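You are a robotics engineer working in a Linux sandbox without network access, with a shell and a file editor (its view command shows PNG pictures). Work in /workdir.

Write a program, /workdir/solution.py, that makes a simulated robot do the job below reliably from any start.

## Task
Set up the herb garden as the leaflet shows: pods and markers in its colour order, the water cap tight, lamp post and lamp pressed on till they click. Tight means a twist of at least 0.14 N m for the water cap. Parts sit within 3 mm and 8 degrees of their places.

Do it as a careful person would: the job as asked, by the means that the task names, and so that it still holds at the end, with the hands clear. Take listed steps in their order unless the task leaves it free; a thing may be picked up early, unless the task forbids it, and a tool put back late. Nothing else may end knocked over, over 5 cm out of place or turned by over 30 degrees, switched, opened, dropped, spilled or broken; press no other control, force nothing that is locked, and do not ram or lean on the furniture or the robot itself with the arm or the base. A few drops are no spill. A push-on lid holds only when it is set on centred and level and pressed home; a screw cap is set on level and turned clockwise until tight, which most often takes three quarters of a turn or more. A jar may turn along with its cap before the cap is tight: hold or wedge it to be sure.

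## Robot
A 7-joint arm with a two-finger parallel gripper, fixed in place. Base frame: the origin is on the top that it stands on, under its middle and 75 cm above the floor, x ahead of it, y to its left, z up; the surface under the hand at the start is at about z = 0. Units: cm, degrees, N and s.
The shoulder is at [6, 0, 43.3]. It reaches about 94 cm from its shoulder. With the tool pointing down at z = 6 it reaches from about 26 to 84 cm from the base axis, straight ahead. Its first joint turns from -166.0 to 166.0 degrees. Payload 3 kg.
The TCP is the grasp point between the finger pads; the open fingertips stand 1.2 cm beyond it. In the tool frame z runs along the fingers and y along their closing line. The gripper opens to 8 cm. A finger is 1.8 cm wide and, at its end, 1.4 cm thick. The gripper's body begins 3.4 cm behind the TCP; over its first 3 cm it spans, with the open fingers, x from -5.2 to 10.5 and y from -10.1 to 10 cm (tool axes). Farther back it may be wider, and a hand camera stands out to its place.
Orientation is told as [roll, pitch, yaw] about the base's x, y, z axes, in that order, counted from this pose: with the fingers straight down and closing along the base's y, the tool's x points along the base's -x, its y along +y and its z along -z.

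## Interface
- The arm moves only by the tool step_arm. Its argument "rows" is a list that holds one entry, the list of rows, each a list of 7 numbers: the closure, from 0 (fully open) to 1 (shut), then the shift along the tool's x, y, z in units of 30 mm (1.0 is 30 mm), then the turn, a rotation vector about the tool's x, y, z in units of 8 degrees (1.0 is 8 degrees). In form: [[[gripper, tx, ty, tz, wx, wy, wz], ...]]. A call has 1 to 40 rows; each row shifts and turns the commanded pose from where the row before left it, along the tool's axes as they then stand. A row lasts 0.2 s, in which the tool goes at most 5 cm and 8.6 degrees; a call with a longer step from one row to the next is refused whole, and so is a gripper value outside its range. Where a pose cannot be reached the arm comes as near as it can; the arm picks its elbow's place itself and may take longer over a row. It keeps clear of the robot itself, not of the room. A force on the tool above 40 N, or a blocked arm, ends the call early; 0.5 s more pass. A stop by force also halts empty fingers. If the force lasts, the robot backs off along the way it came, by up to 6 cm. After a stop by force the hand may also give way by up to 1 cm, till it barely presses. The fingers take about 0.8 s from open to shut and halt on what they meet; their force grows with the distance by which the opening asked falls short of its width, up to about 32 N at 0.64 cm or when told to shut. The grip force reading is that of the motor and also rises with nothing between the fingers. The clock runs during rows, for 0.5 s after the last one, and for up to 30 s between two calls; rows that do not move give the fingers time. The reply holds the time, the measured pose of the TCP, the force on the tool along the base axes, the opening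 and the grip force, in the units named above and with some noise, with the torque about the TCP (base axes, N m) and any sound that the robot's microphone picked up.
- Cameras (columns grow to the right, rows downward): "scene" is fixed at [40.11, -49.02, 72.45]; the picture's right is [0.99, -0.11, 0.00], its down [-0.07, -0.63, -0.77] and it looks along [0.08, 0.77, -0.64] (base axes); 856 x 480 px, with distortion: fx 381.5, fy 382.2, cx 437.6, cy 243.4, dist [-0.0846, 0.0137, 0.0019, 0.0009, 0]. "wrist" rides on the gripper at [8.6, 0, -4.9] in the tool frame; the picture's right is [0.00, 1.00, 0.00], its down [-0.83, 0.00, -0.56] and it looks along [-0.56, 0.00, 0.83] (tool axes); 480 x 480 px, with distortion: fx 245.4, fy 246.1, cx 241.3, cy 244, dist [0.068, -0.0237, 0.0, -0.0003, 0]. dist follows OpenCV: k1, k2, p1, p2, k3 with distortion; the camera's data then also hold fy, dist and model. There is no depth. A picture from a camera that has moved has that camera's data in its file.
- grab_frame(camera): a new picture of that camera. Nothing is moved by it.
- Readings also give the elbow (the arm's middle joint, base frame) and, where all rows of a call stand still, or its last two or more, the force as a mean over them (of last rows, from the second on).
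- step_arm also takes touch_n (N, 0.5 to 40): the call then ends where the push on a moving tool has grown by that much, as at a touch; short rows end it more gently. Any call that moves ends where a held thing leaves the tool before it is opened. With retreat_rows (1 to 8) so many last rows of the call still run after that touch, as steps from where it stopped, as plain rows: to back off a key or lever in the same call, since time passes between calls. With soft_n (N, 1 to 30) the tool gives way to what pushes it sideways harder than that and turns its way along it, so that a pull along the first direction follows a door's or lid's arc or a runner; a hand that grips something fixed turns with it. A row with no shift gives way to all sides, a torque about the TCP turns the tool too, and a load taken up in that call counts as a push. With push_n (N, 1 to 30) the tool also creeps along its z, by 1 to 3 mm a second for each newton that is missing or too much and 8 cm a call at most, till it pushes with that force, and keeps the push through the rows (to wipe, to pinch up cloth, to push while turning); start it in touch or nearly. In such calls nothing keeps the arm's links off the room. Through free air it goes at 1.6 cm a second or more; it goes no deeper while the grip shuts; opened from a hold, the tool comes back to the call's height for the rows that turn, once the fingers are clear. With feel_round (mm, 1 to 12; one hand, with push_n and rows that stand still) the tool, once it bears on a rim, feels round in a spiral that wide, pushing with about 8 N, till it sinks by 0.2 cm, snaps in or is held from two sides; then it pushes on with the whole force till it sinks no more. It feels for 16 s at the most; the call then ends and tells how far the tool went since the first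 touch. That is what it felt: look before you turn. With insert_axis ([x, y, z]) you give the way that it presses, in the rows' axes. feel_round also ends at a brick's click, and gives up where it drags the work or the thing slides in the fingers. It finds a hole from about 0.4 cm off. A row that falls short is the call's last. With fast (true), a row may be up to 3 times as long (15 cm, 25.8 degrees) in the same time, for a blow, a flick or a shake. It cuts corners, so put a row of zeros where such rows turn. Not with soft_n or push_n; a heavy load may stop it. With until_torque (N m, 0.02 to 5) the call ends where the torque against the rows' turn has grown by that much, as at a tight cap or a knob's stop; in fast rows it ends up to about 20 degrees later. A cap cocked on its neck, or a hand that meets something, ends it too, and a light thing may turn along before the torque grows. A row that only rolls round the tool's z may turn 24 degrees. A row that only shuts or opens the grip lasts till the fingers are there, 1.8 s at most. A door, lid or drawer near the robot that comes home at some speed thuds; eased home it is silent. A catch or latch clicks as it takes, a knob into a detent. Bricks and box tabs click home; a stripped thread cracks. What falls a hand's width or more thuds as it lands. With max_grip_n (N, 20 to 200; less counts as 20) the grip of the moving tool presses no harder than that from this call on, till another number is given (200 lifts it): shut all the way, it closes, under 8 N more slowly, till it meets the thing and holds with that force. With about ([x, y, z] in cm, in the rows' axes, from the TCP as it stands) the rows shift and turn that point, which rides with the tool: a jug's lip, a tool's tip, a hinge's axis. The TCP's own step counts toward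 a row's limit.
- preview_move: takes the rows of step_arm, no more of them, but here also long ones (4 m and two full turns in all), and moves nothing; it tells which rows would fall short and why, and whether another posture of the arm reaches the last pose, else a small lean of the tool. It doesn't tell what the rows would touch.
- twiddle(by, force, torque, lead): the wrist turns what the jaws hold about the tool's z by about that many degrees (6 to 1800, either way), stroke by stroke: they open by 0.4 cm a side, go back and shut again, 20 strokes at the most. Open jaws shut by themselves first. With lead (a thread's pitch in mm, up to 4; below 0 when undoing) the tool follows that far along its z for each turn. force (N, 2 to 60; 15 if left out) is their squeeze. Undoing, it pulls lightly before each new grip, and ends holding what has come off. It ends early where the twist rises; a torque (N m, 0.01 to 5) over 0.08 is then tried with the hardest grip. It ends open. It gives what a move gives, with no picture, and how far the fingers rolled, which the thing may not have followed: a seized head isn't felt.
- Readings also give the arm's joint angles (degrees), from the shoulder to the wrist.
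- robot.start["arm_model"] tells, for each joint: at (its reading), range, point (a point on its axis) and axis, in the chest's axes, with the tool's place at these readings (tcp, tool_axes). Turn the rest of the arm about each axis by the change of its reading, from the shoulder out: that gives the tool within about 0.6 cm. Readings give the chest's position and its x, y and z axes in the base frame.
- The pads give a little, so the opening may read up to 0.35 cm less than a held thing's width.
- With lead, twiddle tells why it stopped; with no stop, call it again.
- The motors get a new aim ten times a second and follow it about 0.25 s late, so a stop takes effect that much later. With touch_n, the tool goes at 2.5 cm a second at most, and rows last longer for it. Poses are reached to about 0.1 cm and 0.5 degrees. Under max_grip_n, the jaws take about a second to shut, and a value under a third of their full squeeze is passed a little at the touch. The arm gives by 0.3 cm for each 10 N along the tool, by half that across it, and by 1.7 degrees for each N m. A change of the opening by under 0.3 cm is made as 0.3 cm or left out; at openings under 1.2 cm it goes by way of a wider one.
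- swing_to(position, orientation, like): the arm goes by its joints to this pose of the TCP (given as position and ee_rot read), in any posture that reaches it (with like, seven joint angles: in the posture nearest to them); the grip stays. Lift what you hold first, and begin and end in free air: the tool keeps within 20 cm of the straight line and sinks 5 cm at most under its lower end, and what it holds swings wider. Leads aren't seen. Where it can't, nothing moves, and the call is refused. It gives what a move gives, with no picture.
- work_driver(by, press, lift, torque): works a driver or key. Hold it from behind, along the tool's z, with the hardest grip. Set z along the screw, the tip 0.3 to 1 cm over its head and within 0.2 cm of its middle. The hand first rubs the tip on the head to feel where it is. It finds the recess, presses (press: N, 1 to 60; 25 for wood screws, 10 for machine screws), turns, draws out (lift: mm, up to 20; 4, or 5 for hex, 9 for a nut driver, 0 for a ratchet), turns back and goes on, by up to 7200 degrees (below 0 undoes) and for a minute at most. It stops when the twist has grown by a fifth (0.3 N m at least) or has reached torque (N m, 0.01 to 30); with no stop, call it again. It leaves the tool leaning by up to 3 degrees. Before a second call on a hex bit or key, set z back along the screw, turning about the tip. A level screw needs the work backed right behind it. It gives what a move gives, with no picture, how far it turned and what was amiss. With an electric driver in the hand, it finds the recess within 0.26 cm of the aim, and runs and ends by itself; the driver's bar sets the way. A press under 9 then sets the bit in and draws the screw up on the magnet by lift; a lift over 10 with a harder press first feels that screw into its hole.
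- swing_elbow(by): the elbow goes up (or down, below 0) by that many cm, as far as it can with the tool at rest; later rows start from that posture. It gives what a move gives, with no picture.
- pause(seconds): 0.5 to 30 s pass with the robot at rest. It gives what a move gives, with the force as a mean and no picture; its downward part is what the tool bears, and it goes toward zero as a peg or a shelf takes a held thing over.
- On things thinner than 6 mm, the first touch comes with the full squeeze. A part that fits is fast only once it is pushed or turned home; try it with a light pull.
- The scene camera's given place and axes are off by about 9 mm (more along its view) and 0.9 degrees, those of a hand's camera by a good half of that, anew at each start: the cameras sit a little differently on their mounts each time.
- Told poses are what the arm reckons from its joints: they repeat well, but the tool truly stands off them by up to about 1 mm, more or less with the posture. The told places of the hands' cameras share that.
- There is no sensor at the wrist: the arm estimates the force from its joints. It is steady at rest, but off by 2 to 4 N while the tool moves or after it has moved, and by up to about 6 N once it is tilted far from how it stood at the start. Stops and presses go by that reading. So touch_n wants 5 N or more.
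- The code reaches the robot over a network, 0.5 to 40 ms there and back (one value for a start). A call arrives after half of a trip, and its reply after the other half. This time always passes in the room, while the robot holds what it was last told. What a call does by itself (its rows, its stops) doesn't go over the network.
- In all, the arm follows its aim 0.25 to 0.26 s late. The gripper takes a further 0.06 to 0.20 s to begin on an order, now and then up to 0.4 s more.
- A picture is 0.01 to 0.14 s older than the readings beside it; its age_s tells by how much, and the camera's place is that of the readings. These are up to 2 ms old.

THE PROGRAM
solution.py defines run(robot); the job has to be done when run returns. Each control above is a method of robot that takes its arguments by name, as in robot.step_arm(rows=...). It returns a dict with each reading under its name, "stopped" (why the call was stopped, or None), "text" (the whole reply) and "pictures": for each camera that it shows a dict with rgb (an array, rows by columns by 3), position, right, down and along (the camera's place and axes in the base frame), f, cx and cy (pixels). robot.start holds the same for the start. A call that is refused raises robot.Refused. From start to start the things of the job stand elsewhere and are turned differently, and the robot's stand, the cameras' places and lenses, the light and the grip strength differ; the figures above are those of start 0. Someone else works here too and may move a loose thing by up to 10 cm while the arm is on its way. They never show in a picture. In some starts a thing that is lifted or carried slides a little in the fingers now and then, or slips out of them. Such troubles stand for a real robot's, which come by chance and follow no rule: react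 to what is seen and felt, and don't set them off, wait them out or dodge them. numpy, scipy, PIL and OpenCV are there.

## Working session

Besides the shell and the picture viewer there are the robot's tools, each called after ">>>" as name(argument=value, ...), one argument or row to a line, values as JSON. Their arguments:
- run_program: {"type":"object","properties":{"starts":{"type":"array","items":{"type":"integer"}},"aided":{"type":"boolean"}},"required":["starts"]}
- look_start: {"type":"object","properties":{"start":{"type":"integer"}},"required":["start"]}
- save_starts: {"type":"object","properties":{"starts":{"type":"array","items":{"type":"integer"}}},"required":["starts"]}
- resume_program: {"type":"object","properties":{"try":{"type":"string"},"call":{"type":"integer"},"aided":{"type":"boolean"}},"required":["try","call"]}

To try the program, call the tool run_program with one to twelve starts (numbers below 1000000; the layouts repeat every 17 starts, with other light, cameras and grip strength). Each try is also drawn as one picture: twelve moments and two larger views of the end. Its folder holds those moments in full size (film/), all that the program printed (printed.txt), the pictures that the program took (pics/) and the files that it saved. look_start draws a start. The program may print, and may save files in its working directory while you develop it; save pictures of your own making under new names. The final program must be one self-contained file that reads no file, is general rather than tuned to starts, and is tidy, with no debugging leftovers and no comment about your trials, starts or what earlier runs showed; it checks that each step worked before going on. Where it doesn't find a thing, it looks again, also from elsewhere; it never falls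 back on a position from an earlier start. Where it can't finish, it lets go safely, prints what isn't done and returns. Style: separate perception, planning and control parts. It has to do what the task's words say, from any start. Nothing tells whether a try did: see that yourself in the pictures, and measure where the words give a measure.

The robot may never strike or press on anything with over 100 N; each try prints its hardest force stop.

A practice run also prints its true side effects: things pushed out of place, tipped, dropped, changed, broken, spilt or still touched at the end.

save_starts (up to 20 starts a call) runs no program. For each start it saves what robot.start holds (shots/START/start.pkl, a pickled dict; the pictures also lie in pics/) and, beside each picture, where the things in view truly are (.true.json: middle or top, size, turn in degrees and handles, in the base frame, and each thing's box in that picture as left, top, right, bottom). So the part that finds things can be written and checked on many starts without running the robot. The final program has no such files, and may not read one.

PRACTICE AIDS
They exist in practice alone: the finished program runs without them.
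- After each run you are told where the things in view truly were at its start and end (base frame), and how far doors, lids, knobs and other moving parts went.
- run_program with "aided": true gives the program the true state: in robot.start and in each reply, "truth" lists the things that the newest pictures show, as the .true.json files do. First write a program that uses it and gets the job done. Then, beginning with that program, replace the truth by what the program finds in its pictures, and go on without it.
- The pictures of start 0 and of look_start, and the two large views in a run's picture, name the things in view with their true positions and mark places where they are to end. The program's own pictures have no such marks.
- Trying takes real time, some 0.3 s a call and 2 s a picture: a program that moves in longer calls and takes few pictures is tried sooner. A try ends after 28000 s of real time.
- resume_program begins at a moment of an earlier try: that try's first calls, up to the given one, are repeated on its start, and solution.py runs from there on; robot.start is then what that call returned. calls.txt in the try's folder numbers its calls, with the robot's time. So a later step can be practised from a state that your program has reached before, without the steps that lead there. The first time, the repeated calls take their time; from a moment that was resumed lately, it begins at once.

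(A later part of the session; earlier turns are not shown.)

>>> run_program(
  starts=[200,201,202,203,204,205,206,207,208,209,210],
)

```text
start 200: the program ran to its end; ended at 1396 s after 795 calls; force stops 0; side effects: none; picture: runs/027_start200/film.png
truly, at the start (base frame, cm): net pot middle [31.0, 54.2, 4.1], turned -90.0 degrees; seed pod middle [30.6, 47.2, 4.6], turned -1.0 degrees; pod dome middle [31.0, -4.6, 3.4], turned -90.0 degrees; herb marker middle [18.0, -0.8, 3.4], turned -90.0 degrees; net pot middle [11.0, 48.8, 2.9], turned -40.0 degrees; seed pod middle [7.1, 36.1, 1.6], turned -89.0 degrees; pod dome middle [36.9, -12.9, 3.4], turned -135.0 degrees; herb marker middle [18.0, 9.2, 3.4], turned -90.0 degrees; net pot middle [39.5, 54.2, 4.1], turned -90.0 degrees; seed pod middle [21.5, 47.9, 4.6], turned -141.0 degrees; pod dome middle [37.9, -4.6, 3.4], turned -14.0 degrees; herb marker middle [18.0, -5.8, 3.4], turned -90.0 degrees; net pot middle [39.5, 46.0, 4.1], turned -90.0 degrees; seed pod middle [23.3, 38.2, 4.6], turned -72.0 degrees; pod dome middle [47.9, -11.9, 3.4], turned -176.0 degrees; herb marker middle [18.0, 4.2, 3.4], turned -90.0 degrees
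truly, at the end (base frame, cm): net pot middle [36.0, 13.7, 7.3], turned -121.0 degrees; seed pod middle [36.0, 35.3, 8.2], turned -11.0 degrees; pod dome middle [36.1, 13.7, 11.4], turned -131.0 degrees; herb marker middle [31.3, 35.3, 9.2], turned -90.0 degrees; net pot middle [36.1, 35.3, 7.3], turned -40.0 degrees; seed pod middle [36.0, 28.0, 8.2], turned 109.0 degrees; pod dome middle [36.1, 28.0, 11.4], turned -76.0 degrees; herb marker middle [31.3, 28.0, 9.2], turned -90.0 degrees; net pot middle [36.0, 20.8, 7.3], turned -110.0 degrees; seed pod middle [36.0, 20.8, 8.2], turned -171.0 degrees; pod dome middle [36.0, 20.8, 11.4], turned 86.0 degrees; herb marker middle [31.3, 20.8, 9.2], turned -90.0 degrees; net pot middle [36.0, 28.0, 7.3], turned -159.0 degrees; seed pod middle [36.0, 13.7, 8.2], turned -103.0 degrees; pod dome middle [36.1, 35.2, 11.4], turned -146.0 degrees; herb marker middle [31.2, 13.6, 9.2], turned -90.0 degrees
The herb garden is set up.
end 1396 s, real 2131 s

start 201: the program ran to its end; ended at 1234 s after 665 calls; force stops 0; side effects: none; picture: runs/027_start201/film.png
truly, at the start (base frame, cm): net pot middle [7.0, 40.5, 2.4], turned 104.0 degrees; seed pod middle [9.6, 28.2, 3.4], turned 151.0 degrees; pod dome middle [30.7, -7.5, 3.4], turned -168.0 degrees; herb marker middle [18.0, -5.8, 3.4], turned -90.0 degrees; net pot middle [30.8, 44.4, 4.1], turned 157.0 degrees; seed pod middle [21.5, 36.1, 4.6], turned -5.0 degrees; pod dome middle [29.2, -19.9, 3.4], turned 106.0 degrees; herb marker middle [18.0, 4.2, 3.4], turned -90.0 degrees; net pot middle [41.3, 48.3, 4.1], turned 171.0 degrees; seed pod middle [13.9, 48.9, 4.6], turned 152.0 degrees; pod dome middle [37.9, -14.6, 3.4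], turned 38.0 degrees; herb marker middle [18.0, -10.8, 3.4], turned -90.0 degrees; net pot middle [39.5, 41.0, 4.1], turned -90.0 degrees; seed pod middle [13.9, 34.5, 4.6], turned -171.0 degrees; pod dome middle [42.6, -25.0, 2.2], turned 3.0 degrees; herb marker middle [18.0, -0.8, 3.4], turned -90.0 degrees
truly, at the end (base frame, cm): net pot middle [35.2, 8.0, 7.3], turned -56.0 degrees; seed pod middle [35.4, 29.6, 8.2], turned 121.0 degrees; pod dome middle [35.3, 15.3, 11.4], turned -109.0 degrees; herb marker middle [30.7, 29.7, 9.2], turned -90.0 degrees; net pot middle [35.4, 29.6, 7.3], turned 146.0 degrees; seed pod middle [35.3, 22.5, 8.2], turned -26.0 degrees; pod dome middle [35.4, 22.4, 11.4], turned -145.0 degrees; herb marker middle [18.0, 4.2, 3.4], turned -91.0 degrees; net pot middle [35.3, 22.5, 7.3], turned 161.0 degrees; seed pod middle [35.2, 15.3, 8.2], turned 114.0 degrees; pod dome middle [35.4, 29.6, 11.4], turned 137.0 degrees; herb marker middle [30.5, 15.3, 9.2], turned -91.0 degrees; net pot middle [35.2, 15.3, 7.3], turned -172.0 degrees; seed pod middle [35.1, 8.1, 8.2], turned 118.0 degrees; pod dome middle [35.3, 8.0, 11.4], turned 34.0 degrees; herb marker middle [30.4, 8.1, 9.2], turned -91.0 degrees
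1068 s: no way to [18.8  4.1  5.8]
1074 s: no way to [18.8  4.1  5.8]
1079 s: no way to [18.8  4.1  5.8]
1085 s: no way to [18.8  4.1  5.8]
1085 s: no way was found to take a marker
1106 s: no way was found to take a marker
1131 s: no way was found to take a marker
1156 s: no way was found to take a marker
1179 s: no way was found to take a marker
1204 s: no way was found to take a marker
1234 s: no way was found to take a marker
Not done: red marker, float gauge, water cap, lamp post, lamp
end 1234 s, real 1981 s

start 202: the program ran to its end; ended at 1415 s after 818 calls; force stops 1, the hardest at 40 N; side effects: none; picture: runs/027_start202/film.png
truly, at the start (base frame, cm): net pot middle [31.0, 49.2, 4.1], turned -90.0 degrees; seed pod middle [16.8, 30.9, 4.6], turned -29.0 degrees; pod dome middle [32.1, -14.1, 3.4], turned -97.0 degrees; herb marker middle [18.0, -5.8, 3.4], turned -90.0 degrees; net pot middle [6.0, 41.7, 2.4], turned 88.0 degrees; seed pod middle [28.5, 42.4, 4.6], turned -1.0 degrees; pod dome middle [35.4, -20.3, 3.4], turned 174.0 degrees; herb marker middle [18.0, 4.2, 3.4], turned -90.0 degrees; net pot middle [39.5, 49.2, 4.1], turned -90.0 degrees; seed pod middle [33.9, 40.5, 4.6], turned 86.0 degrees; pod dome middle [39.5, -9.6, 3.4], turned -90.0 degrees; herb marker middle [18.0, -10.8, 3.4], turned -90.0 degrees; net pot middle [7.7, 31.5, 2.9], turned 52.0 degrees; seed pod middle [18.0, 36.8, 4.6], turned -180.0 degrees; pod dome middle [49.0, -19.5, 3.4], turned 156.0 degrees; herb marker middle [18.0, -0.8, 3.4], turned -90.0 degrees
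truly, at the end (base frame, cm): net pot middle [36.1, 16.0, 7.3], turned -120.0 degrees; seed pod middle [36.1, 30.5, 8.2], turned -19.0 degrees; pod dome middle [36.1, 8.8, 11.4], turned -27.0 degrees; herb marker middle [31.4, 30.4, 9.2], turned -90.0 degrees; net pot middle [36.1, 8.8, 7.3], turned -102.0 degrees; seed pod middle [36.0, 23.3, 8.2], turned 9.0 degrees; pod dome middle [36.2, 16.1, 11.4], turned -116.0 degrees; herb marker middle [31.4, 23.2, 9.2], turned -90.0 degrees; net pot middle [36.1, 23.2, 7.3], turned -119.0 degrees; seed pod middle [36.1, 16.0, 8.2], turned 56.0 degrees; pod dome middle [36.1, 23.3, 11.4], turned 50.0 degrees; herb marker middle [31.4, 16.0, 9.2], turned -91.0 degrees; net pot middle [36.1, 30.4, 7.3], turned -38.0 degrees; seed pod middle [36.1, 8.8, 8.2], turned 111.0 degrees; pod dome middle [36.1, 30.5, 11.4], turned -144.0 degrees; herb marker middle [31.4, 8.8, 9.2], turned -90.0 degrees
The herb garden is set up.
end 1415 s, real 2207 s

start 203: the program ran to its end; ended at 1341 s after 812 calls; force stops 0; side effects: none; picture: runs/027_start203/film.png
truly, at the start (base frame, cm): net pot middle [31.0, 49.2, 4.1], turned -90.0 degrees; seed pod middle [24.4, 46.7, 4.6], turned 171.0 degrees; pod dome middle [28.0, -10.3, 3.4], turned 95.0 degrees; herb marker middle [18.0, -5.8, 3.4], turned -90.0 degrees; net pot middle [31.0, 41.0, 4.1], turned -90.0 degrees; seed pod middle [19.8, 36.2, 4.6], turned 98.0 degrees; pod dome middle [31.0, -17.8, 3.4], turned -90.0 degrees; herb marker middle [18.0, 4.2, 3.4], turned -90.0 degrees; net pot middle [39.5, 49.2, 4.1], turned -90.0 degrees; seed pod middle [15.6, 47.9, 4.6], turned -77.0 degrees; pod dome middle [39.5, -9.6, 3.4], turned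 -90.0 degrees; herb marker middle [18.0, -10.8, 3.4], turned -90.0 degrees; net pot middle [39.5, 41.0, 4.1], turned -90.0 degrees; seed pod middle [9.1, 40.6, 3.4], turned -169.0 degrees; pod dome middle [39.5, -17.8, 3.4], turned -90.0 degrees; herb marker middle [18.0, -0.8, 3.4], turned -90.0 degrees
truly, at the end (base frame, cm): net pot middle [36.1, 8.7, 7.3], turned -120.0 degrees; seed pod middle [35.8, 30.2, 8.2], turned 152.0 degrees; pod dome middle [36.2, 8.6, 11.4], turned 106.0 degrees; herb marker middle [31.3, 30.2, 9.2], turned -89.0 degrees; net pot middle [35.9, 30.2, 7.3], turned -119.0 degrees; seed pod middle [36.0, 23.0, 8.2], turned 68.0 degrees; pod dome middle [36.0, 15.9, 11.4], turned -9.0 degrees; herb marker middle [31.3, 23.0, 9.2], turned -90.0 degrees; net pot middle [36.0, 15.8, 7.3], turned -123.0 degrees; seed pod middle [36.0, 15.8, 8.2], turned -126.0 degrees; pod dome middle [35.8, 30.2, 11.4], turned 40.0 degrees; herb marker middle [31.4, 15.8, 9.2], turned -90.0 degrees; net pot middle [36.0, 23.0, 7.3], turned -157.0 degrees; seed pod middle [36.1, 8.7, 8.2], turned 111.0 degrees; pod dome middle [36.0, 23.0, 11.4], turned -29.0 degrees; herb marker middle [31.5, 8.6, 9.2], turned -89.0 degrees
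The herb garden is set up.
end 1341 s, real 2121 s

start 204: the program ran to its end; ended at 644 s after 400 calls; force stops 0; side effects: none; picture: runs/027_start204/film.png
truly, at the start (base frame, cm): net pot middle [25.4, 48.7, 4.1], turned 117.0 degrees; seed pod middle [17.6, 34.5, 4.6], turned -75.0 degrees; pod dome middle [32.6, -8.0, 3.4], turned 73.0 degrees; herb marker middle [18.0, -5.8, 3.4], turned -90.0 degrees; net pot middle [6.6, 42.5, 2.4], turned 102.0 degrees; seed pod middle [26.2, 41.3, 4.6], turned 55.0 degrees; pod dome middle [31.7, -22.2, 3.4], turned 171.0 degrees; herb marker middle [18.0, 4.2, 3.4], turned -90.0 degrees; net pot middle [39.5, 49.2, 4.1], turned -90.0 degrees; seed pod middle [10.1, 33.0, 3.4], turned 128.0 degrees; pod dome middle [39.5, -9.6, 3.4], turned -90.0 degrees; herb marker middle [18.0, -10.8, 3.4], turned -90.0 degrees; net pot middle [35.4, 40.8, 4.1], turned -115.0 degrees; seed pod middle [26.5, 28.6, 4.6], turned 96.0 degrees; pod dome middle [41.1, -18.0, 3.4], turned -90.0 degrees; herb marker middle [18.0, -0.8, 3.4], turned -90.0 degrees
truly, at the end (base frame, cm): net pot middle [36.0, 16.0, 7.3], turned 88.0 degrees; seed pod middle [35.9, 30.5, 8.2], turned -95.0 degrees; pod dome middle [36.0, 8.7, 11.4], turned 133.0 degrees; herb marker middle [18.0, -5.8, 3.4], turned -90.0 degrees; net pot middle [36.0, 8.8, 7.3], turned -135.0 degrees; seed pod middle [36.0, 23.2, 8.2], turned 45.0 degrees; pod dome middle [36.1, 30.5, 11.4], turned -69.0 degrees; herb marker middle [18.0, 4.2, 3.4], turned -90.0 degrees; net pot middle [36.0, 30.4, 7.3], turned -100.0 degrees; seed pod middle [35.9, 16.0, 8.2], turned 98.0 degrees; pod dome middle [36.0, 16.0, 11.4], turned 37.0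 degrees; herb marker middle [18.0, -10.8, 3.4], turned -90.0 degrees; net pot middle [36.0, 23.2, 7.3], turned -135.0 degrees; seed pod middle [35.9, 8.8, 8.2], turned 86.0 degrees; pod dome middle [36.0, 23.3, 11.4], turned -20.0 degrees; herb marker middle [18.0, -0.8, 3.4], turned -90.0 degrees
137 s: the net pot is no longer where it was
625 s: the lamp has shifted in the fingers
628 s: the lamp slipped out of the fingers
Traceback (most recent call last):
  File "solution.py", line 2704, in run
    try: _run(robot)
         ~~~~^^^^^^^
  File "solution.py", line 2647, in run
    gardener.work()
    ~~~~~~~~~~~~~^^
  File "solution.py", line 2399, in work
    self.advance()
    ~~~~~~~~~~~~^^
  File "solution.py", line 2424, in advance
    self.lookout.study(self.lookout.doubts.pop())
    ~~~~~~~~~~~~~~~~~~^^^^^^^^^^^^^^^^^^^^^^^^^^^
  File "solution.py", line 2316, in study
    self.take_stock(views, np.clip(place[:2, None] + [-25, 25], AREA[:, :1], AREA[:, 1:]))
    ~~~~~~~~~~~~~~~^^^^^^^^^^^^^^^^^^^^^^^^^^^^^^^^^^^^^^^^^^^^^^^^^^^^^^^^^^^^^^^^^^^^^^^
  File "solution.py", line 2261, in take_stock
    self.track(views)
    ~~~~~~~~~~^^^^^^^
  File "solution.py", line 2275, in track
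    pose, match = track_trough(views, self.scene, [self.pilot.held_part()] if self.pilot.hold else [])
                  ~~~~~~~~~~~~^^^^^^^^^^^^^^^^^^^^^^^^^^^^^^^^^^^^^^^^^^^^^^^^^^^^^^^^^^^^^^^^^^^^^^^^
  File "solution.py", line 876, in track_trough
    mount, spread, floor = views[0].eye.mount, np.array([0.4, 0.4, 0, 0, 0, 0.4]), trough.p[2] - 0.05
                           ~~~~~^^^
IndexError: list index out of range

end 644 s, real 1020 s

start 205: the program ran to its end; ended at 1295 s after 776 calls; force stops 0; side effects: none; picture: runs/027_start205/film.png
truly, at the start (base frame, cm): net pot middle [29.5, 42.5, 4.1], turned 151.0 degrees; seed pod middle [11.2, 45.9, 3.4], turned 143.0 degrees; pod dome middle [31.0, -9.6, 3.4], turned -90.0 degrees; herb marker middle [18.0, -5.8, 3.4], turned -90.0 degrees; net pot middle [14.0, 36.9, 4.1], turned -12.0 degrees; seed pod middle [22.8, 35.4, 4.6], turned -156.0 degrees; pod dome middle [29.3, -17.3, 3.4], turned 35.0 degrees; herb marker middle [18.0, 4.2, 3.4], turned -90.0 degrees; net pot middle [41.3, 49.2, 4.1], turned -94.0 degrees; seed pod middle [8.2, 29.7, 3.4], turned -51.0 degrees; pod dome middle [38.9, -14.6, 3.4], turned 138.0 degrees; herb marker middle [18.0, -10.8, 3.4], turned -90.0 degrees; net pot middle [18.4, 45.2, 4.1], turned 90.0 degrees; seed pod middle [26.6, 27.7, 4.6], turned 169.0 degrees; pod dome middle [46.5, -16.5, 3.4], turned -10.0 degrees; herb marker middle [18.0, -0.8, 3.4], turned -90.0 degrees
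truly, at the end (base frame, cm): net pot middle [36.0, 23.0, 7.3], turned 129.0 degrees; seed pod middle [35.9, 30.3, 8.2], turned 113.0 degrees; pod dome middle [36.1, 15.8, 11.4], turned 40.0 degrees; herb marker middle [31.2, 30.2, 9.2], turned -90.0 degrees; net pot middle [36.1, 15.8, 7.3], turned -61.0 degrees; seed pod middle [36.0, 23.0, 8.2], turned -164.0 degrees; pod dome middle [36.1, 8.6, 11.4], turned 106.0 degrees; herb marker middle [31.3, 23.0, 9.2], turned -89.0 degrees; net pot middle [36.0, 30.3, 7.3], turned -93.0 degrees; seed pod middle [36.1, 15.9, 8.2], turned -121.0 degrees; pod dome middle [36.0, 23.1, 11.4], turned -141.0 degrees; herb marker middle [31.4, 15.8, 9.2], turned -90.0 degrees; net pot middle [36.1, 8.7, 7.3], turned 61.0 degrees; seed pod middle [36.1, 8.7, 8.2], turned 159.0 degrees; pod dome middle [36.0, 30.2, 11.4], turned 30.0 degrees; herb marker middle [31.4, 8.6, 9.2], turned -90.0 degrees
The herb garden is set up.
end 1295 s, real 2083 s

start 206: the program ran to its end; ended at 1072 s after 609 calls; force stops 1, the hardest at 40 N; side effects: none; picture: runs/027_start206/film.png
truly, at the start (base frame, cm): net pot middle [13.9, 36.0, 4.1], turned -49.0 degrees; seed pod middle [22.4, 42.9, 4.6], turned 9.0 degrees; pod dome middle [28.0, -11.1, 3.4], turned -57.0 degrees; herb marker middle [18.0, -5.8, 3.4], turned -90.0 degrees; net pot middle [31.0, 41.0, 4.1], turned -90.0 degrees; seed pod middle [21.7, 26.7, 4.6], turned -126.0 degrees; pod dome middle [28.6, -18.4, 3.4], turned 167.0 degrees; herb marker middle [18.0, 4.2, 3.4], turned -90.0 degrees; net pot middle [26.2, 49.6, 4.1], turned 53.0 degrees; seed pod middle [13.7, 46.0, 4.6], turned -117.0 degrees; pod dome middle [39.5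, -9.6, 3.4], turned -90.0 degrees; herb marker middle [18.0, -10.8, 3.4], turned -90.0 degrees; net pot middle [41.1, 47.1, 4.1], turned 148.0 degrees; seed pod middle [23.9, 34.9, 4.6], turned -123.0 degrees; pod dome middle [46.9, -18.1, 3.4], turned -28.0 degrees; herb marker middle [18.0, -0.8, 3.4], turned -90.0 degrees
truly, at the end (base frame, cm): net pot middle [35.9, 23.2, 7.3], turned -89.0 degrees; seed pod middle [35.9, 30.4, 8.2], turned -11.0 degrees; pod dome middle [36.0, 16.0, 11.4], turned 42.0 degrees; herb marker middle [31.2, 30.4, 9.2], turned -90.0 degrees; net pot middle [36.0, 16.0, 7.3], turned -120.0 degrees; seed pod middle [35.9, 23.2, 8.2], turned -176.0 degrees; pod dome middle [36.0, 8.9, 11.4], turned -113.0 degrees; herb marker middle [31.2, 23.3, 9.2], turned -90.0 degrees; net pot middle [35.9, 8.9, 7.3], turned 14.0 degrees; seed pod middle [35.9, 16.0, 8.2], turned -167.0 degrees; pod dome middle [36.0, 30.4, 11.4], turned 50.0 degrees; herb marker middle [31.2, 16.0, 9.2], turned -90.0 degrees; net pot middle [35.9, 30.4, 7.3], turned 159.0 degrees; seed pod middle [36.0, 8.9, 8.2], turned -143.0 degrees; pod dome middle [36.0, 23.3, 11.4], turned 29.0 degrees; herb marker middle [31.3, 8.8, 9.2], turned -90.0 degrees
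362 s: the hand met something on its way down
1072 s: no way to [33.8  1.2 11.8]
1072 s: no way to [33.8  1.2 11.8]
1072 s: no way to [33.8  1.2 11.8]
1072 s: no way to [33.8  1.2 11.8]
1072 s: no way to [33.8  1.2 11.8]
1072 s: no way to [33.8  1.2 11.8]
1072 s: no way to [33.8  1.2 11.8]
Not done: water cap, lamp post, lamp
end 1072 s, real 1729 s

start 207: the program ran to its end; ended at 1367 s after 821 calls; force stops 0; side effects: none; picture: runs/027_start207/film.png
truly, at the start (base frame, cm): net pot middle [9.7, 33.0, 2.9], turned -71.0 degrees; seed pod middle [26.2, 27.3, 4.6], turned -154.0 degrees; pod dome middle [29.1, -10.5, 3.4], turned -47.0 degrees; herb marker middle [18.0, -5.8, 3.4], turned -90.0 degrees; net pot middle [29.0, 49.0, 4.1], turned -67.0 degrees; seed pod middle [17.5, 49.5, 4.6], turned -9.0 degrees; pod dome middle [31.0, -17.8, 3.4], turned -90.0 degrees; herb marker middle [18.0, 4.2, 3.4], turned -90.0 degrees; net pot middle [39.5, 49.2, 4.1], turned -90.0 degrees; seed pod middle [14.9, 40.7, 4.6], turned -65.0 degrees; pod dome middle [39.5, -9.6, 3.4], turned -90.0 degrees; herb marker middle [18.0, -10.8, 3.4], turned -90.0 degrees; net pot middle [27.9, 40.2, 4.1], turned 47.0 degrees; seed pod middle [36.4, 40.7, 4.6], turned 32.0 degrees; pod dome middle [48.7, -14.4, 3.4], turned 21.0 degrees; herb marker middle [18.0, -0.8, 3.4], turned -90.0 degrees
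truly, at the end (base frame, cm): net pot middle [35.9, 30.1, 7.3], turned -72.0 degrees; seed pod middle [35.9, 30.1, 8.2], turned -114.0 degrees; pod dome middle [36.0, 8.6, 11.4], turned -96.0 degrees; herb marker middle [31.3, 30.1, 9.2], turned -90.0 degrees; net pot middle [35.9, 15.7, 7.3], turned -97.0 degrees; seed pod middle [36.0, 22.9, 8.2], turned -39.0 degrees; pod dome middle [35.9, 15.6, 11.4], turned -10.0 degrees; herb marker middle [31.2, 22.9, 9.2], turned -90.0 degrees; net pot middle [36.0, 22.9, 7.3], turned -109.0 degrees; seed pod middle [35.9, 15.7, 8.2], turned -115.0 degrees; pod dome middle [35.9, 30.1, 11.4], turned 40.0 degrees; herb marker middle [31.3, 15.7, 9.2], turned -90.0 degrees; net pot middle [36.0, 8.6, 7.3], turned 8.0 degrees; seed pod middle [36.0, 8.5, 8.2], turned -28.0 degrees; pod dome middle [36.0, 22.9, 11.4], turned 31.0 degrees; herb marker middle [31.2, 8.5, 9.2], turned -91.0 degrees
210 s: the purple pod is no longer where it was
The herb garden is set up.
end 1367 s, real 2109 s

start 208: the program ran to its end; ended at 1412 s after 831 calls; force stops 0; side effects: none; picture: runs/027_start208/film.png
truly, at the start (base frame, cm): net pot middle [31.0, 54.2, 4.1], turned -90.0 degrees; seed pod middle [9.6, 34.9, 3.4], turned -124.0 degrees; pod dome middle [31.7, -8.4, 3.4], turned -102.0 degrees; herb marker middle [18.0, -0.8, 3.4], turned -90.0 degrees; net pot middle [14.6, 50.7, 4.1], turned 93.0 degrees; seed pod middle [17.7, 37.8, 4.6], turned 147.0 degrees; pod dome middle [31.6, -16.8, 3.4], turned 117.0 degrees; herb marker middle [18.0, 9.2, 3.4], turned -90.0 degrees; net pot middle [39.5, 54.2, 4.1], turned -90.0 degrees; seed pod middle [26.8, 45.1, 4.6], turned -44.0 degrees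; pod dome middle [39.6, -6.0, 3.4], turned -143.0 degrees; herb marker middle [18.0, -5.8, 3.4], turned -90.0 degrees; net pot middle [36.4, 47.2, 4.1], turned -80.0 degrees; seed pod middle [11.1, 41.8, 3.4], turned -10.0 degrees; pod dome middle [35.4, -20.2, 2.2], turned -6.0 degrees; herb marker middle [18.0, 4.2, 3.4], turned -90.0 degrees
truly, at the end (base frame, cm): net pot middle [35.9, 28.1, 7.3], turned -120.0 degrees; seed pod middle [35.8, 35.4, 8.2], turned -164.0 degrees; pod dome middle [35.9, 28.1, 11.4], turned -12.0 degrees; herb marker middle [31.1, 35.3, 9.2], turned -90.0 degrees; net pot middle [35.9, 35.3, 7.3], turned 64.0 degrees; seed pod middle [35.8, 28.1, 8.2], turned 138.0 degrees; pod dome middle [36.0, 21.0, 11.4], turned -142.0 degrees; herb marker middle [31.2, 28.1, 9.2], turned -90.0 degrees; net pot middle [35.9, 21.0, 7.3], turned -110.0 degrees; seed pod middle [35.9, 21.0, 8.2], turned -74.0 degrees; pod dome middle [35.9, 35.4, 11.4], turned -163.0 degrees; herb marker middle [31.3, 20.9, 9.2], turned -90.0 degrees; net pot middle [36.0, 13.7, 7.3], turned -110.0 degrees; seed pod middle [36.0, 13.8, 8.2], turned -80.0 degrees; pod dome middle [36.0, 13.8, 11.4], turned -82.0 degrees; herb marker middle [31.2, 13.7, 9.2], turned -90.0 degrees
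832 s: the green marker stands otherwise than thought
838 s: the green marker stands otherwise than thought
840 s: the green marker stands otherwise than thought
848 s: the green marker stands otherwise than thought
The herb garden is set up.
end 1412 s, real 2225 s

start 209: the program ran to its end; ended at 1434 s after 797 calls; force stops 0; side effects: none; picture: runs/027_start209/film.png
truly, at the start (base frame, cm): net pot middle [31.0, 54.2, 4.1], turned -90.0 degrees; seed pod middle [17.5, 41.2, 4.6], turned 99.0 degrees; pod dome middle [31.0, -4.6, 3.4], turned -90.0 degrees; herb marker middle [18.0, -0.8, 3.4], turned -90.0 degrees; net pot middle [10.9, 47.3, 2.9], turned -118.0 degrees; seed pod middle [30.5, 45.3, 4.6], turned 71.0 degrees; pod dome middle [30.8, -15.3, 3.4], turned 5.0 degrees; herb marker middle [18.0, 9.2, 3.4], turned -90.0 degrees; net pot middle [39.1, 51.2, 4.1], turned -112.0 degrees; seed pod middle [36.1, 43.7, 4.6], turned -81.0 degrees; pod dome middle [38.0, -5.4, 3.4], turned -169.0 degrees; net pot middle [24.0, 43.2, 4.1], turned -165.0 degrees; seed pod middle [22.2, 32.2, 4.6], turned 44.0 degrees; pod dome middle [44.2, -15.7, 3.4], turned 8.0 degrees; herb marker middle [18.0, 4.2, 3.4], turned -90.0 degrees; water cap middle [17.5, 16.2, 2.2], turned -90.0 degrees
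truly, at the end (base frame, cm): net pot middle [35.7, 28.2, 7.3], turned -125.0 degrees; seed pod middle [35.6, 35.4, 8.2], turned 69.0 degrees; pod dome middle [35.8, 13.7, 11.4], turned -120.0 degrees; herb marker middle [30.9, 35.3, 9.2], turned -89.0 degrees; net pot middle [35.6, 35.3, 7.3], turned -151.0 degrees; seed pod middle [35.7, 28.2, 8.2], turned 136.0 degrees; pod dome middle [35.6, 35.4, 11.4], turned 116.0 degrees; herb marker middle [31.0, 28.1, 9.2], turned -89.0 degrees; net pot middle [35.7, 20.9, 7.3], turned -135.0 degrees; seed pod middle [35.7, 20.9, 8.2], turned -91.0 degrees; pod dome middle [35.8, 20.9, 11.4], turned -59.0 degrees; herb marker middle [31.0, 20.8, 9.2], turned -89.0 degrees; net pot middle [35.7, 13.7, 7.3], turned -127.0 degrees; seed pod middle [35.7, 13.7, 8.2], turned 54.0 degrees; pod dome middle [35.7, 28.2, 11.4], turned 69.0 degrees; herb marker middle [31.1, 13.7, 9.2], turned -89.0 degrees
139 s: the net pot is no longer where it was
583 s: the red marker slipped out of the fingers
865 s: the green marker stands otherwise than thought
871 s: the green marker stands otherwise than thought
The herb garden is set up.
end 1434 s, real 2340 s

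start 210: the program ran to its end; ended at 1543 s after 899 calls; force stops 0; side effects: none; picture: runs/027_start210/film.png
truly, at the start (base frame, cm): net pot middle [7.1, 49.2, 2.3], turned 94.0 degrees; seed pod middle [14.9, 34.7, 4.6], turned -39.0 degrees; pod dome middle [32.1, -6.1, 3.4], turned 43.0 degrees; herb marker middle [18.0, -0.8, 3.4], turned -90.0 degrees; net pot middle [26.3, 46.5, 4.1], turned 175.0 degrees; seed pod middle [24.0, 32.4, 4.6], turned 14.0 degrees; pod dome middle [48.7, -14.5, 3.4], turned -16.0 degrees; herb marker middle [18.0, 9.2, 3.4], turned -90.0 degrees; net pot middle [39.5, 54.2, 4.1], turned -90.0 degrees; seed pod middle [8.0, 35.0, 3.4], turned -59.0 degrees; pod dome middle [41.1, -7.6, 3.4], turned 121.0 degrees; herb marker middle [18.0, -5.8, 3.4], turned -90.0 degrees; net pot middle [39.5, 46.0, 4.1], turned -90.0 degrees; seed pod middle [7.2, 44.6, 1.6], turned 89.0 degrees; pod dome middle [26.6, -20.2, 2.2], turned -1.0 degrees; herb marker middle [18.0, 4.2, 3.4], turned -90.0 degrees
truly, at the end (base frame, cm): net pot middle [35.8, 13.7, 7.3], turned -155.0 degrees; seed pod middle [36.0, 35.4, 8.2], turned -59.0 degrees; pod dome middle [35.9, 21.0, 11.4], turned 43.0 degrees; herb marker middle [31.3, 35.4, 9.2], turned -90.0 degrees; net pot middle [36.0, 35.4, 7.3], turned 155.0 degrees; seed pod middle [35.9, 28.1, 8.2], turned 53.0 degrees; pod dome middle [36.0, 35.5, 11.4], turned 24.0 degrees; herb marker middle [31.3, 28.2, 9.2], turned -90.0 degrees; net pot middle [35.9, 28.2, 7.3], turned -111.0 degrees; seed pod middle [35.8, 21.0, 8.2], turned -109.0 degrees; pod dome middle [35.9, 28.2, 11.4], turned 100.0 degrees; herb marker middle [31.2, 21.0, 9.2], turned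 -90.0 degrees; net pot middle [35.8, 21.0, 7.3], turned -160.0 degrees; seed pod middle [35.8, 13.7, 8.2], turned -162.0 degrees; pod dome middle [35.8, 13.7, 11.4], turned 153.0 degrees; herb marker middle [31.1, 13.8, 9.2], turned -91.0 degrees
392 s: the red pod did not go in
560 s: the dome is no longer where it was
The herb garden is set up.
end 1543 s, real 2330 s
```

```bash
cd /workdir; cat lo.sh; ./lo.sh 027 204 "lamp \[" | cut -c1-220 | head -60
```

```text
#!/bin/bash
# lo.sh RUN START [from-pattern] : condensed log
f=$(printf "/workdir/runs/%03d_start%s/out.txt" $1 $2)
grep -v "found \|near \|option" $f | sed -n "/${3:-trough}/,\$p" | awk '/^ +pic /{p=p" #"$2; next} {print $0 p; p=""}' | sed 's/stopped in row/sir/; s/the tool went since the first touch/went/; s/it sank and bears again, or is held from two sides/SANK/; s/  */ /g' | cut -c1-${W:-190} | head -${N:-200}grep: /workdir/runs/023_start204/out.txt: No such file or directory
```

```bash
cd /workdir; grep -n "==" runs/027_start201/out.txt | tail -22 | cut -c1-150; tail -60 runs/027_start206/out.txt | cut -c1-220
```

```text
114:  == 210 s (real 443) net pot [ 7.14 40.55  2.38] station score -0.5 width 5.20
130:  == 258 s (real 507) net pot [38.79 46.75  4.1 ] seat score -1.8 width 5.20
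150:  == 310 s (real 624) yellow pod [14.09 48.88  4.6 ] seat score -1.3 width 3.30
171:  == 375 s (real 736) red pod [21.66 36.07  4.6 ] seat score -1.1 width 3.30
190:  == 416 s (real 786) green pod [ 9.78 28.16  3.4 ] seat score -1.9 width 3.30
208:  == 455 s (real 836) purple pod [14.08 34.47  4.6 ] seat score -2.1 width 3.30
226:  == 498 s (real 887) dome [ 38.   -14.63   3.4 ] seat score 0.7 width 4.40
245:  == 536 s (real 950) dome [ 29.35 -19.96   3.4 ] seat score 0.4 width 4.40
264:  == 578 s (real 1026) dome [30.86 -7.5   3.4 ] seat score -0.6 width 4.40
288:  == 624 s (real 1089) dome [ 42.77 -25.09   2.12] station score -1.1 width 4.40
309:  == 684 s (real 1180) dome [17.79 40.55  3.4 ] seat score -0.0 width 4.40
329:  == 730 s (real 1260) lamp [24.62  8.66  2.5 ] station score -10.4 width 4.90
350:  == 776 s (real 1320) yellow marker [ 18.18 -10.88   3.4 ] station score -4.5 width 3.60
371:  == 826 s (real 1385) yellow marker [32.97  0.3  10.45] seat score -2.2 width 3.60
392:  == 870 s (real 1451) green marker [18.21 -5.88  3.4 ] station score -3.8 width 3.60
412:  == 915 s (real 1514) green marker [32.96  0.24 10.45] seat score -1.4 width 3.60
435:  == 968 s (real 1589) purple marker [18.21 -0.9   3.4 ] station score -6.1 width 3.60
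455:  == 1019 s (real 1651) purple marker [32.97  0.3  10.45] seat score -1.2 width 3.60
474:  == 1056 s (real 1710) red marker [18.19  4.12  3.4 ] station score -6.2 width 3.60
481:  == 1068 s (real 1726) red marker [18.19  4.12  3.4 ] station score -9.2 width 3.60
488:  == 1074 s (real 1736) red marker [18.19  4.12  3.4 ] station score -12.2 width 3.60
495:  == 1079 s (real 1744) red marker [18.19  4.12  3.4 ] station score -15.2 width 3.60
        966.6 [31.21 23.1  12.83] F [-2.4, 0.2, 0.3] gap 3.5 ['stopped in row 9: TOUCH']
      lowered 1.48 of 1.65
        977.7 [31.19 23.29 11.35] F [-1.2, -1.5, 1.0] gap 3.5 ['the tool went since the first touch: [0.0, 0.18, -0.02]', 'stopped in row 3: it sank and bears again, or is held from two sides']
      felt 0.00 off [-0.04  0.15  0.  ]
        pic 99 check_seated 982.8
      track [-0.01  0.06] 0.03 0.86 278
      seated red marker [-0.01  0.08  0.02] 0.89 32
      option float gauge seat 1 -0.3
  == 983 s (real 1601) float gauge [ 22.56 -17.74   6.2 ] seat score -0.3 width 1.20
     access p=[ 22.9  -17.94  10.8 ] yaw -30 pitch 35 roll 0 leg [0.  0.  4.6] [ 58.  77. -80. 154.  62.  90. -61.]
     access p=[40.57  1.08 11.16] yaw 0 pitch 35 roll 0 leg [0. 0. 2.] [ 43.  14. -41. 141.  10.  64.  -7.]
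        pic 100 reach_for 995.5
      track [0. 0.] 0.03 0.00 0
      locate float gauge [ 0.   -0.05  0.  ] [0. 0. 0.] 0.81 17 / 0.81 17
        pic 101 reach_for 998.9
      locate float gauge [ 0.03 -0.06  0.  ] [0. 0. 0.] 0.89 44 / 0.87 27
      gripped 1.1 [ 1.2 -1.6  0.4]
        pic 102 carry_over 1017.8
         held: staying 0.45 slid 0.48 foot [0.78 0.1  0.18] turn [-0.38 -5.21 -0.28] stayed [ 0. -0. -0.]
      track [-0.02  0.07] 0.13 0.93 158
        1029.8 [40.59  1.18 11.1 ] F [0.0, -2.8, 2.4] gap 1.08 ['stopped in row 6: TOUCH']
      lowered 0.02 of 7.24
        pic 103 check_seated 1038.0
      track [-0.01 -0.01] 0.16 0.93 162
      seated float gauge [ 0.03  0.01 -0.  ] 0.61 10
      option water cap seat 1 -4.8
  == 1038 s (real 1669) water cap [17.55 11.21  2.1 ] seat score -4.8 width 3.60
     access p=[17.55 11.21  3.25] yaw -10 pitch 30 roll 0 leg [2.8 2.8 4. ] [126.  64. -64. 163.  94.  85. -22.]
     access p=[33.77  1.13 11.7 ] yaw -40 pitch 30 roll 0 leg [0.  0.  5.6] [-109.   81.   80.  155.  -65.   82.   80.]
        pic 104 reach_for 1045.5
      track [0. 0.] 0.16 0.00 0
      locate water cap [0.02 0.03 0.  ] [0. 0. 0.] 0.82 30 / 0.82 30
      weak lamp [24.5  14.59  2.5 ] Match(share=(0.31), visible=(95.4), views=0)
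        pic 105 reach_for 1048.4
      locate water cap [-0. -0.  0.] [0. 0. 0.] 0.82 30 / 0.00 0
      gripped 3.46 [-0.7 -1.3  1.1]
        pic 106 carry_over 1059.8
         held: staying 0.40 slid 0.42 foot [0.05 0.03 0.  ] turn [-0.22 -0.26 -0.17] stayed [0.04 0.02 0.  ]
      track [0.09 0.  ] 0.06 0.85 188
        1067.3 [33.77  1.15 11.63] F [0.9, -1.1, -3.3] gap 3.46 ['stopped in row 15: TOUCH']
      lowered -0.06 of 0.50
        pic 107 check_seated 1072.3
      track [-0.01  0.03] 0.02 0.84 224
      seated water cap [-0.01  0.04  0.02] 0.90 26
     access p=[33.82  1.16 11.8 ] yaw 40 pitch -0 roll 0 leg [0.  0.  5.6] [ -34.   15.   44.  148.  154.  -24. -187.]
1072 s: no way to [33.8  1.2 11.8]
     access p=[33.82  1.16 11.8 ] yaw 60 pitch -0 roll 0 leg [0.  0.  5.6] [ -42.   17.   53.  149.  147.  -25. -199.]
1072 s: no way to [33.8  1.2 11.8]
     access p=[33.82  1.16 11.8 ] yaw -70 pitch -0 roll 0 leg [0.  0.  5.6] [-35.  15.  45. 148. 153. -24. -76.]
1072 s: no way to [33.8  1.2 11.8]
     access p=[33.82  1.16 11.8 ] yaw 20 pitch -0 roll 0 leg [0.  0.  5.6] [ -35.   15.   45.  148.  153.  -24. -166.]
1072 s: no way to [33.8  1.2 11.8]
     access p=[33.82  1.16 11.8 ] yaw -90 pitch -0 roll 0 leg [0.  0.  5.6] [-33.  15.  43. 148. 155. -23. -58.]
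1072 s: no way to [33.8  1.2 11.8]
     access p=[33.82  1.16 11.8 ] yaw -110 pitch -0 roll 0 leg [0.  0.  5.6] [-34.  15.  44. 148. 154. -24. -37.]
1072 s: no way to [33.8  1.2 11.8]
     access p=[33.82  1.16 11.8 ] yaw 110 pitch -0 roll 0 leg [0.  0.  5.6] [-29.  14.  38. 147. 158. -23.  98.]
1072 s: no way to [33.8  1.2 11.8]
Not done: water cap, lamp post, lamp
end 1072 s, real 1729 s
```

```bash
cd /workdir; ./lo.sh 27 204 "lamp \[.*station" | cut -c1-220 | head -40; echo ======; sed -n '474,515p' runs/027_start201/out.txt | cut -c1-260
```

```text
 == 600 s (real 959) lamp [24.51 8.78 2.5 ] station score -11.1 width 4.90
 access p=[23.36 8.78 4.65] yaw 180 pitch 6 roll 0 leg [0. 2.9 4.8] [ 21. 17. 2. 162. -147. 5. -10.]
 access p=[23.36 14.78 4.65] yaw 180 pitch 6 roll 0 leg [0. 0. 5.6] [ 44. 17. -11. 159. -149. 0. 2.]
 track [-0.07 -0. ] -0.04 0.91 91 #70
 locate lamp [-0.09 -0.03 0. ] [ 0. 0. -0.07] 0.82 137 / 0.82 137
 locate lamp [-0. -0.02 0. ] [ 0. 0. -0.03] 0.77 252 / 0.70 115 #71
 gripped 4.74 [ 2. -0.1 -0.2]
 625.4 [23.28 8.77 6.45] F [2.0, -0.8, -1.1] gap 2.33 ['sir 7: the held thing left the tool']
625 s: the lamp has shifted in the fingers
628 s: the lamp slipped out of the fingers
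 633.5 [23.19 8.83 17.33] F [1.9, -1.3, -0.9] gap 0.0 ["out of reach, approached as far as the arm can: row 4 (row 4: the arm would meet the robot's body; short by 0.6 cm and 0.0 degrees)"]
 634.9 [23.2 8.82 17.33] F [1.8, -1.4, -0.9] gap 0.0 ["out of reach, approached as far as the arm can: row 1 (row 1: the arm would meet the robot's body; short by 0.6 cm and 0.0 degrees)"]
 636.5 [23.2 8.82 17.33] F [1.9, -1.5, -0.9] gap 0.0 ["out of reach, approached as far as the arm can: row 1 (row 1: the arm would meet the robot's body; short by 0.6 cm and 0.0 degrees)"]
 638.0 [23.2 8.82 17.33] F [2.0, -1.3, -1.0] gap 0.0 ["out of reach, approached as far as the arm can: row 1 (row 1: the arm would meet the robot's body; short by 0.6 cm and 0.0 degrees)"]
 639.6 [23.2 8.82 17.33] F [2.0, -1.3, -1.1] gap 0.0 ["out of reach, approached as far as the arm can: row 1 (row 1: the arm would meet the robot's body; short by 0.6 cm and 0.0 degrees)"]
 640.7 [23.2 8.82 17.33] F [1.9, -1.4, -1.1] gap 0.0 ["out of reach, approached as far as the arm can: row 1 (row 1: the arm would meet the robot's body; short by 0.6 cm and 0.0 degrees)"]
 642.5 [23.2 8.82 17.33] F [2.0, -1.4, -0.9] gap 0.0 ["out of reach, approached as far as the arm can: row 1 (row 1: the arm would meet the robot's body; short by 0.6 cm and 0.0 degrees)"]
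 643.7 [23.2 8.82 17.33] F [1.8, -1.2, -1.2] gap 0.0 ["out of reach, approached as far as the arm can: row 1 (row 1: the arm would meet the robot's body; short by 0.6 cm and 0.0 degrees)"]
Traceback (most recent call last):
 File "solution.py", line 2704, in run
 try: _run(robot)
 ~~~~^^^^^^^
 File "solution.py", line 2647, in run
 gardener.work()
 ~~~~~~~~~~~~~^^
 File "solution.py", line 2399, in work
 self.advance()
 ~~~~~~~~~~~~^^
 File "solution.py", line 2424, in advance
 self.lookout.study(self.lookout.doubts.pop())
 ~~~~~~~~~~~~~~~~~~^^^^^^^^^^^^^^^^^^^^^^^^^^^
 File "solution.py", line 2316, in study
 self.take_stock(views, np.clip(place[:2, None] + [-25, 25], AREA[:, :1], AREA[:, 1:]))
 ~~~~~~~~~~~~~~~^^^^^^^^^^^^^^^^^^^^^^^^^^^^^^^^^^^^^^^^^^^^^^^^^^^^^^^^^^^^^^^^^^^^^^^
 File "solution.py", line 2261, in take_stock
 self.track(views)
 ~~~~~~~~~~^^^^^^^
 File "solution.py", line 2275, in track
 pose, match = track_trough(views, self.scene, [self.pilot.held_part()] if self.pilot.hold else [])
 ~~~~~~~~~~~~^^^^^^^^^^^^^^^^^^^^^^^^^^^^^^^^^^^^^^^^^^^^^^^^^^^^^^^^^^^^^^^^^^^^^^^^
======
  == 1056 s (real 1710) red marker [18.19  4.12  3.4 ] station score -6.2 width 3.60
     access p=[18.82  4.07  5.78] yaw -4 pitch 47 roll 0 leg [2.3 0.7 4.9] [-96.  81.  64. 158. -69.  93.  62.]
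     access p=[33.58  0.02 12.83] yaw -31 pitch 47 roll 0 leg [0.  0.  5.4] [ 34.  12. -42. 148.  24.  71.   2.]
      preview [-82.2  55.1  61.5 160.5 -53.9  69.4  51.1] would fall short: row 4, 5 (row 4: the arm would meet the robot's body; short by 0.7 cm and 0.0 degrees; no clear posture reaches the last pose from here; it does with the tool turned by [-10.0, 1.0, 11
1068 s: no way to [18.8  4.1  5.8]
      option red marker seat 1 None
      option red marker station 24 -9.2
  == 1068 s (real 1726) red marker [18.19  4.12  3.4 ] station score -9.2 width 3.60
     access p=[18.82  4.07  5.78] yaw -4 pitch 47 roll 0 leg [2.3 0.7 4.9] [-96.  81.  64. 158. -69.  93.  62.]
     access p=[33.58  0.02 12.83] yaw -31 pitch 47 roll 0 leg [0.  0.  5.4] [ 34.  12. -42. 148.  24.  71.   2.]
      preview [-82.2  55.   61.5 160.5 -53.8  69.4  51.1] would fall short: row 4, 5 (row 4: the arm would meet the robot's body; short by 0.7 cm and 0.0 degrees; no clear posture reaches the last pose from here; it does with the tool turned by [-10.0, 1.0, 11
1074 s: no way to [18.8  4.1  5.8]
      option red marker seat 1 None
      option red marker station 24 -12.2
  == 1074 s (real 1736) red marker [18.19  4.12  3.4 ] station score -12.2 width 3.60
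     access p=[18.82  4.07  5.78] yaw -4 pitch 47 roll 0 leg [2.3 0.7 4.9] [-96.  81.  64. 158. -69.  93.  62.]
     access p=[33.58  0.02 12.83] yaw -31 pitch 47 roll 0 leg [0.  0.  5.4] [ 34.  12. -42. 148.  24.  71.   2.]
      preview [-82.2  55.   61.5 160.5 -53.8  69.4  51.1] would fall short: row 4, 5 (row 4: the arm would meet the robot's body; short by 0.7 cm and 0.0 degrees; no clear posture reaches the last pose from here; it does with the tool turned by [-10.0, 1.0, 11
1079 s: no way to [18.8  4.1  5.8]
      option red marker seat 1 None
      option red marker station 24 -15.2
  == 1079 s (real 1744) red marker [18.19  4.12  3.4 ] station score -15.2 width 3.60
     access p=[18.82  4.07  5.78] yaw -4 pitch 47 roll 0 leg [2.3 0.7 4.9] [-96.  81.  64. 158. -69.  93.  62.]
     access p=[33.58  0.02 12.83] yaw -31 pitch 47 roll 0 leg [0.  0.  5.4] [ 34.  12. -42. 148.  24.  71.   2.]
      preview [-82.2  55.   61.5 160.5 -53.8  69.4  51.1] would fall short: row 4, 5 (row 4: the arm would meet the robot's body; short by 0.7 cm and 0.0 degrees; no clear posture reaches the last pose from here; it does with the tool turned by [-10.0, 1.0, 11
1085 s: no way to [18.8  4.1  5.8]
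      option red marker seat 1 None
      option red marker station 24 None
      option red marker seat 1 None
      option red marker seat 1 None
      option red marker station 24 None
      option red marker seat 1 None
1085 s: no way was found to take a marker
        pic 108 look_round 1099.8
        pic 109 look_round 1101.7
        pic 110 look_round 1106.0
      track [-0.03 -0.1 ] -0.80 0.95 421
      found red marker [18.19  4.02  3.4 ] axis [0. 0. 1.] yaw -2 1.5 True
   missing []
      option red marker seat 1 None
      option red marker station 24 None
      option red marker seat 1 None
```

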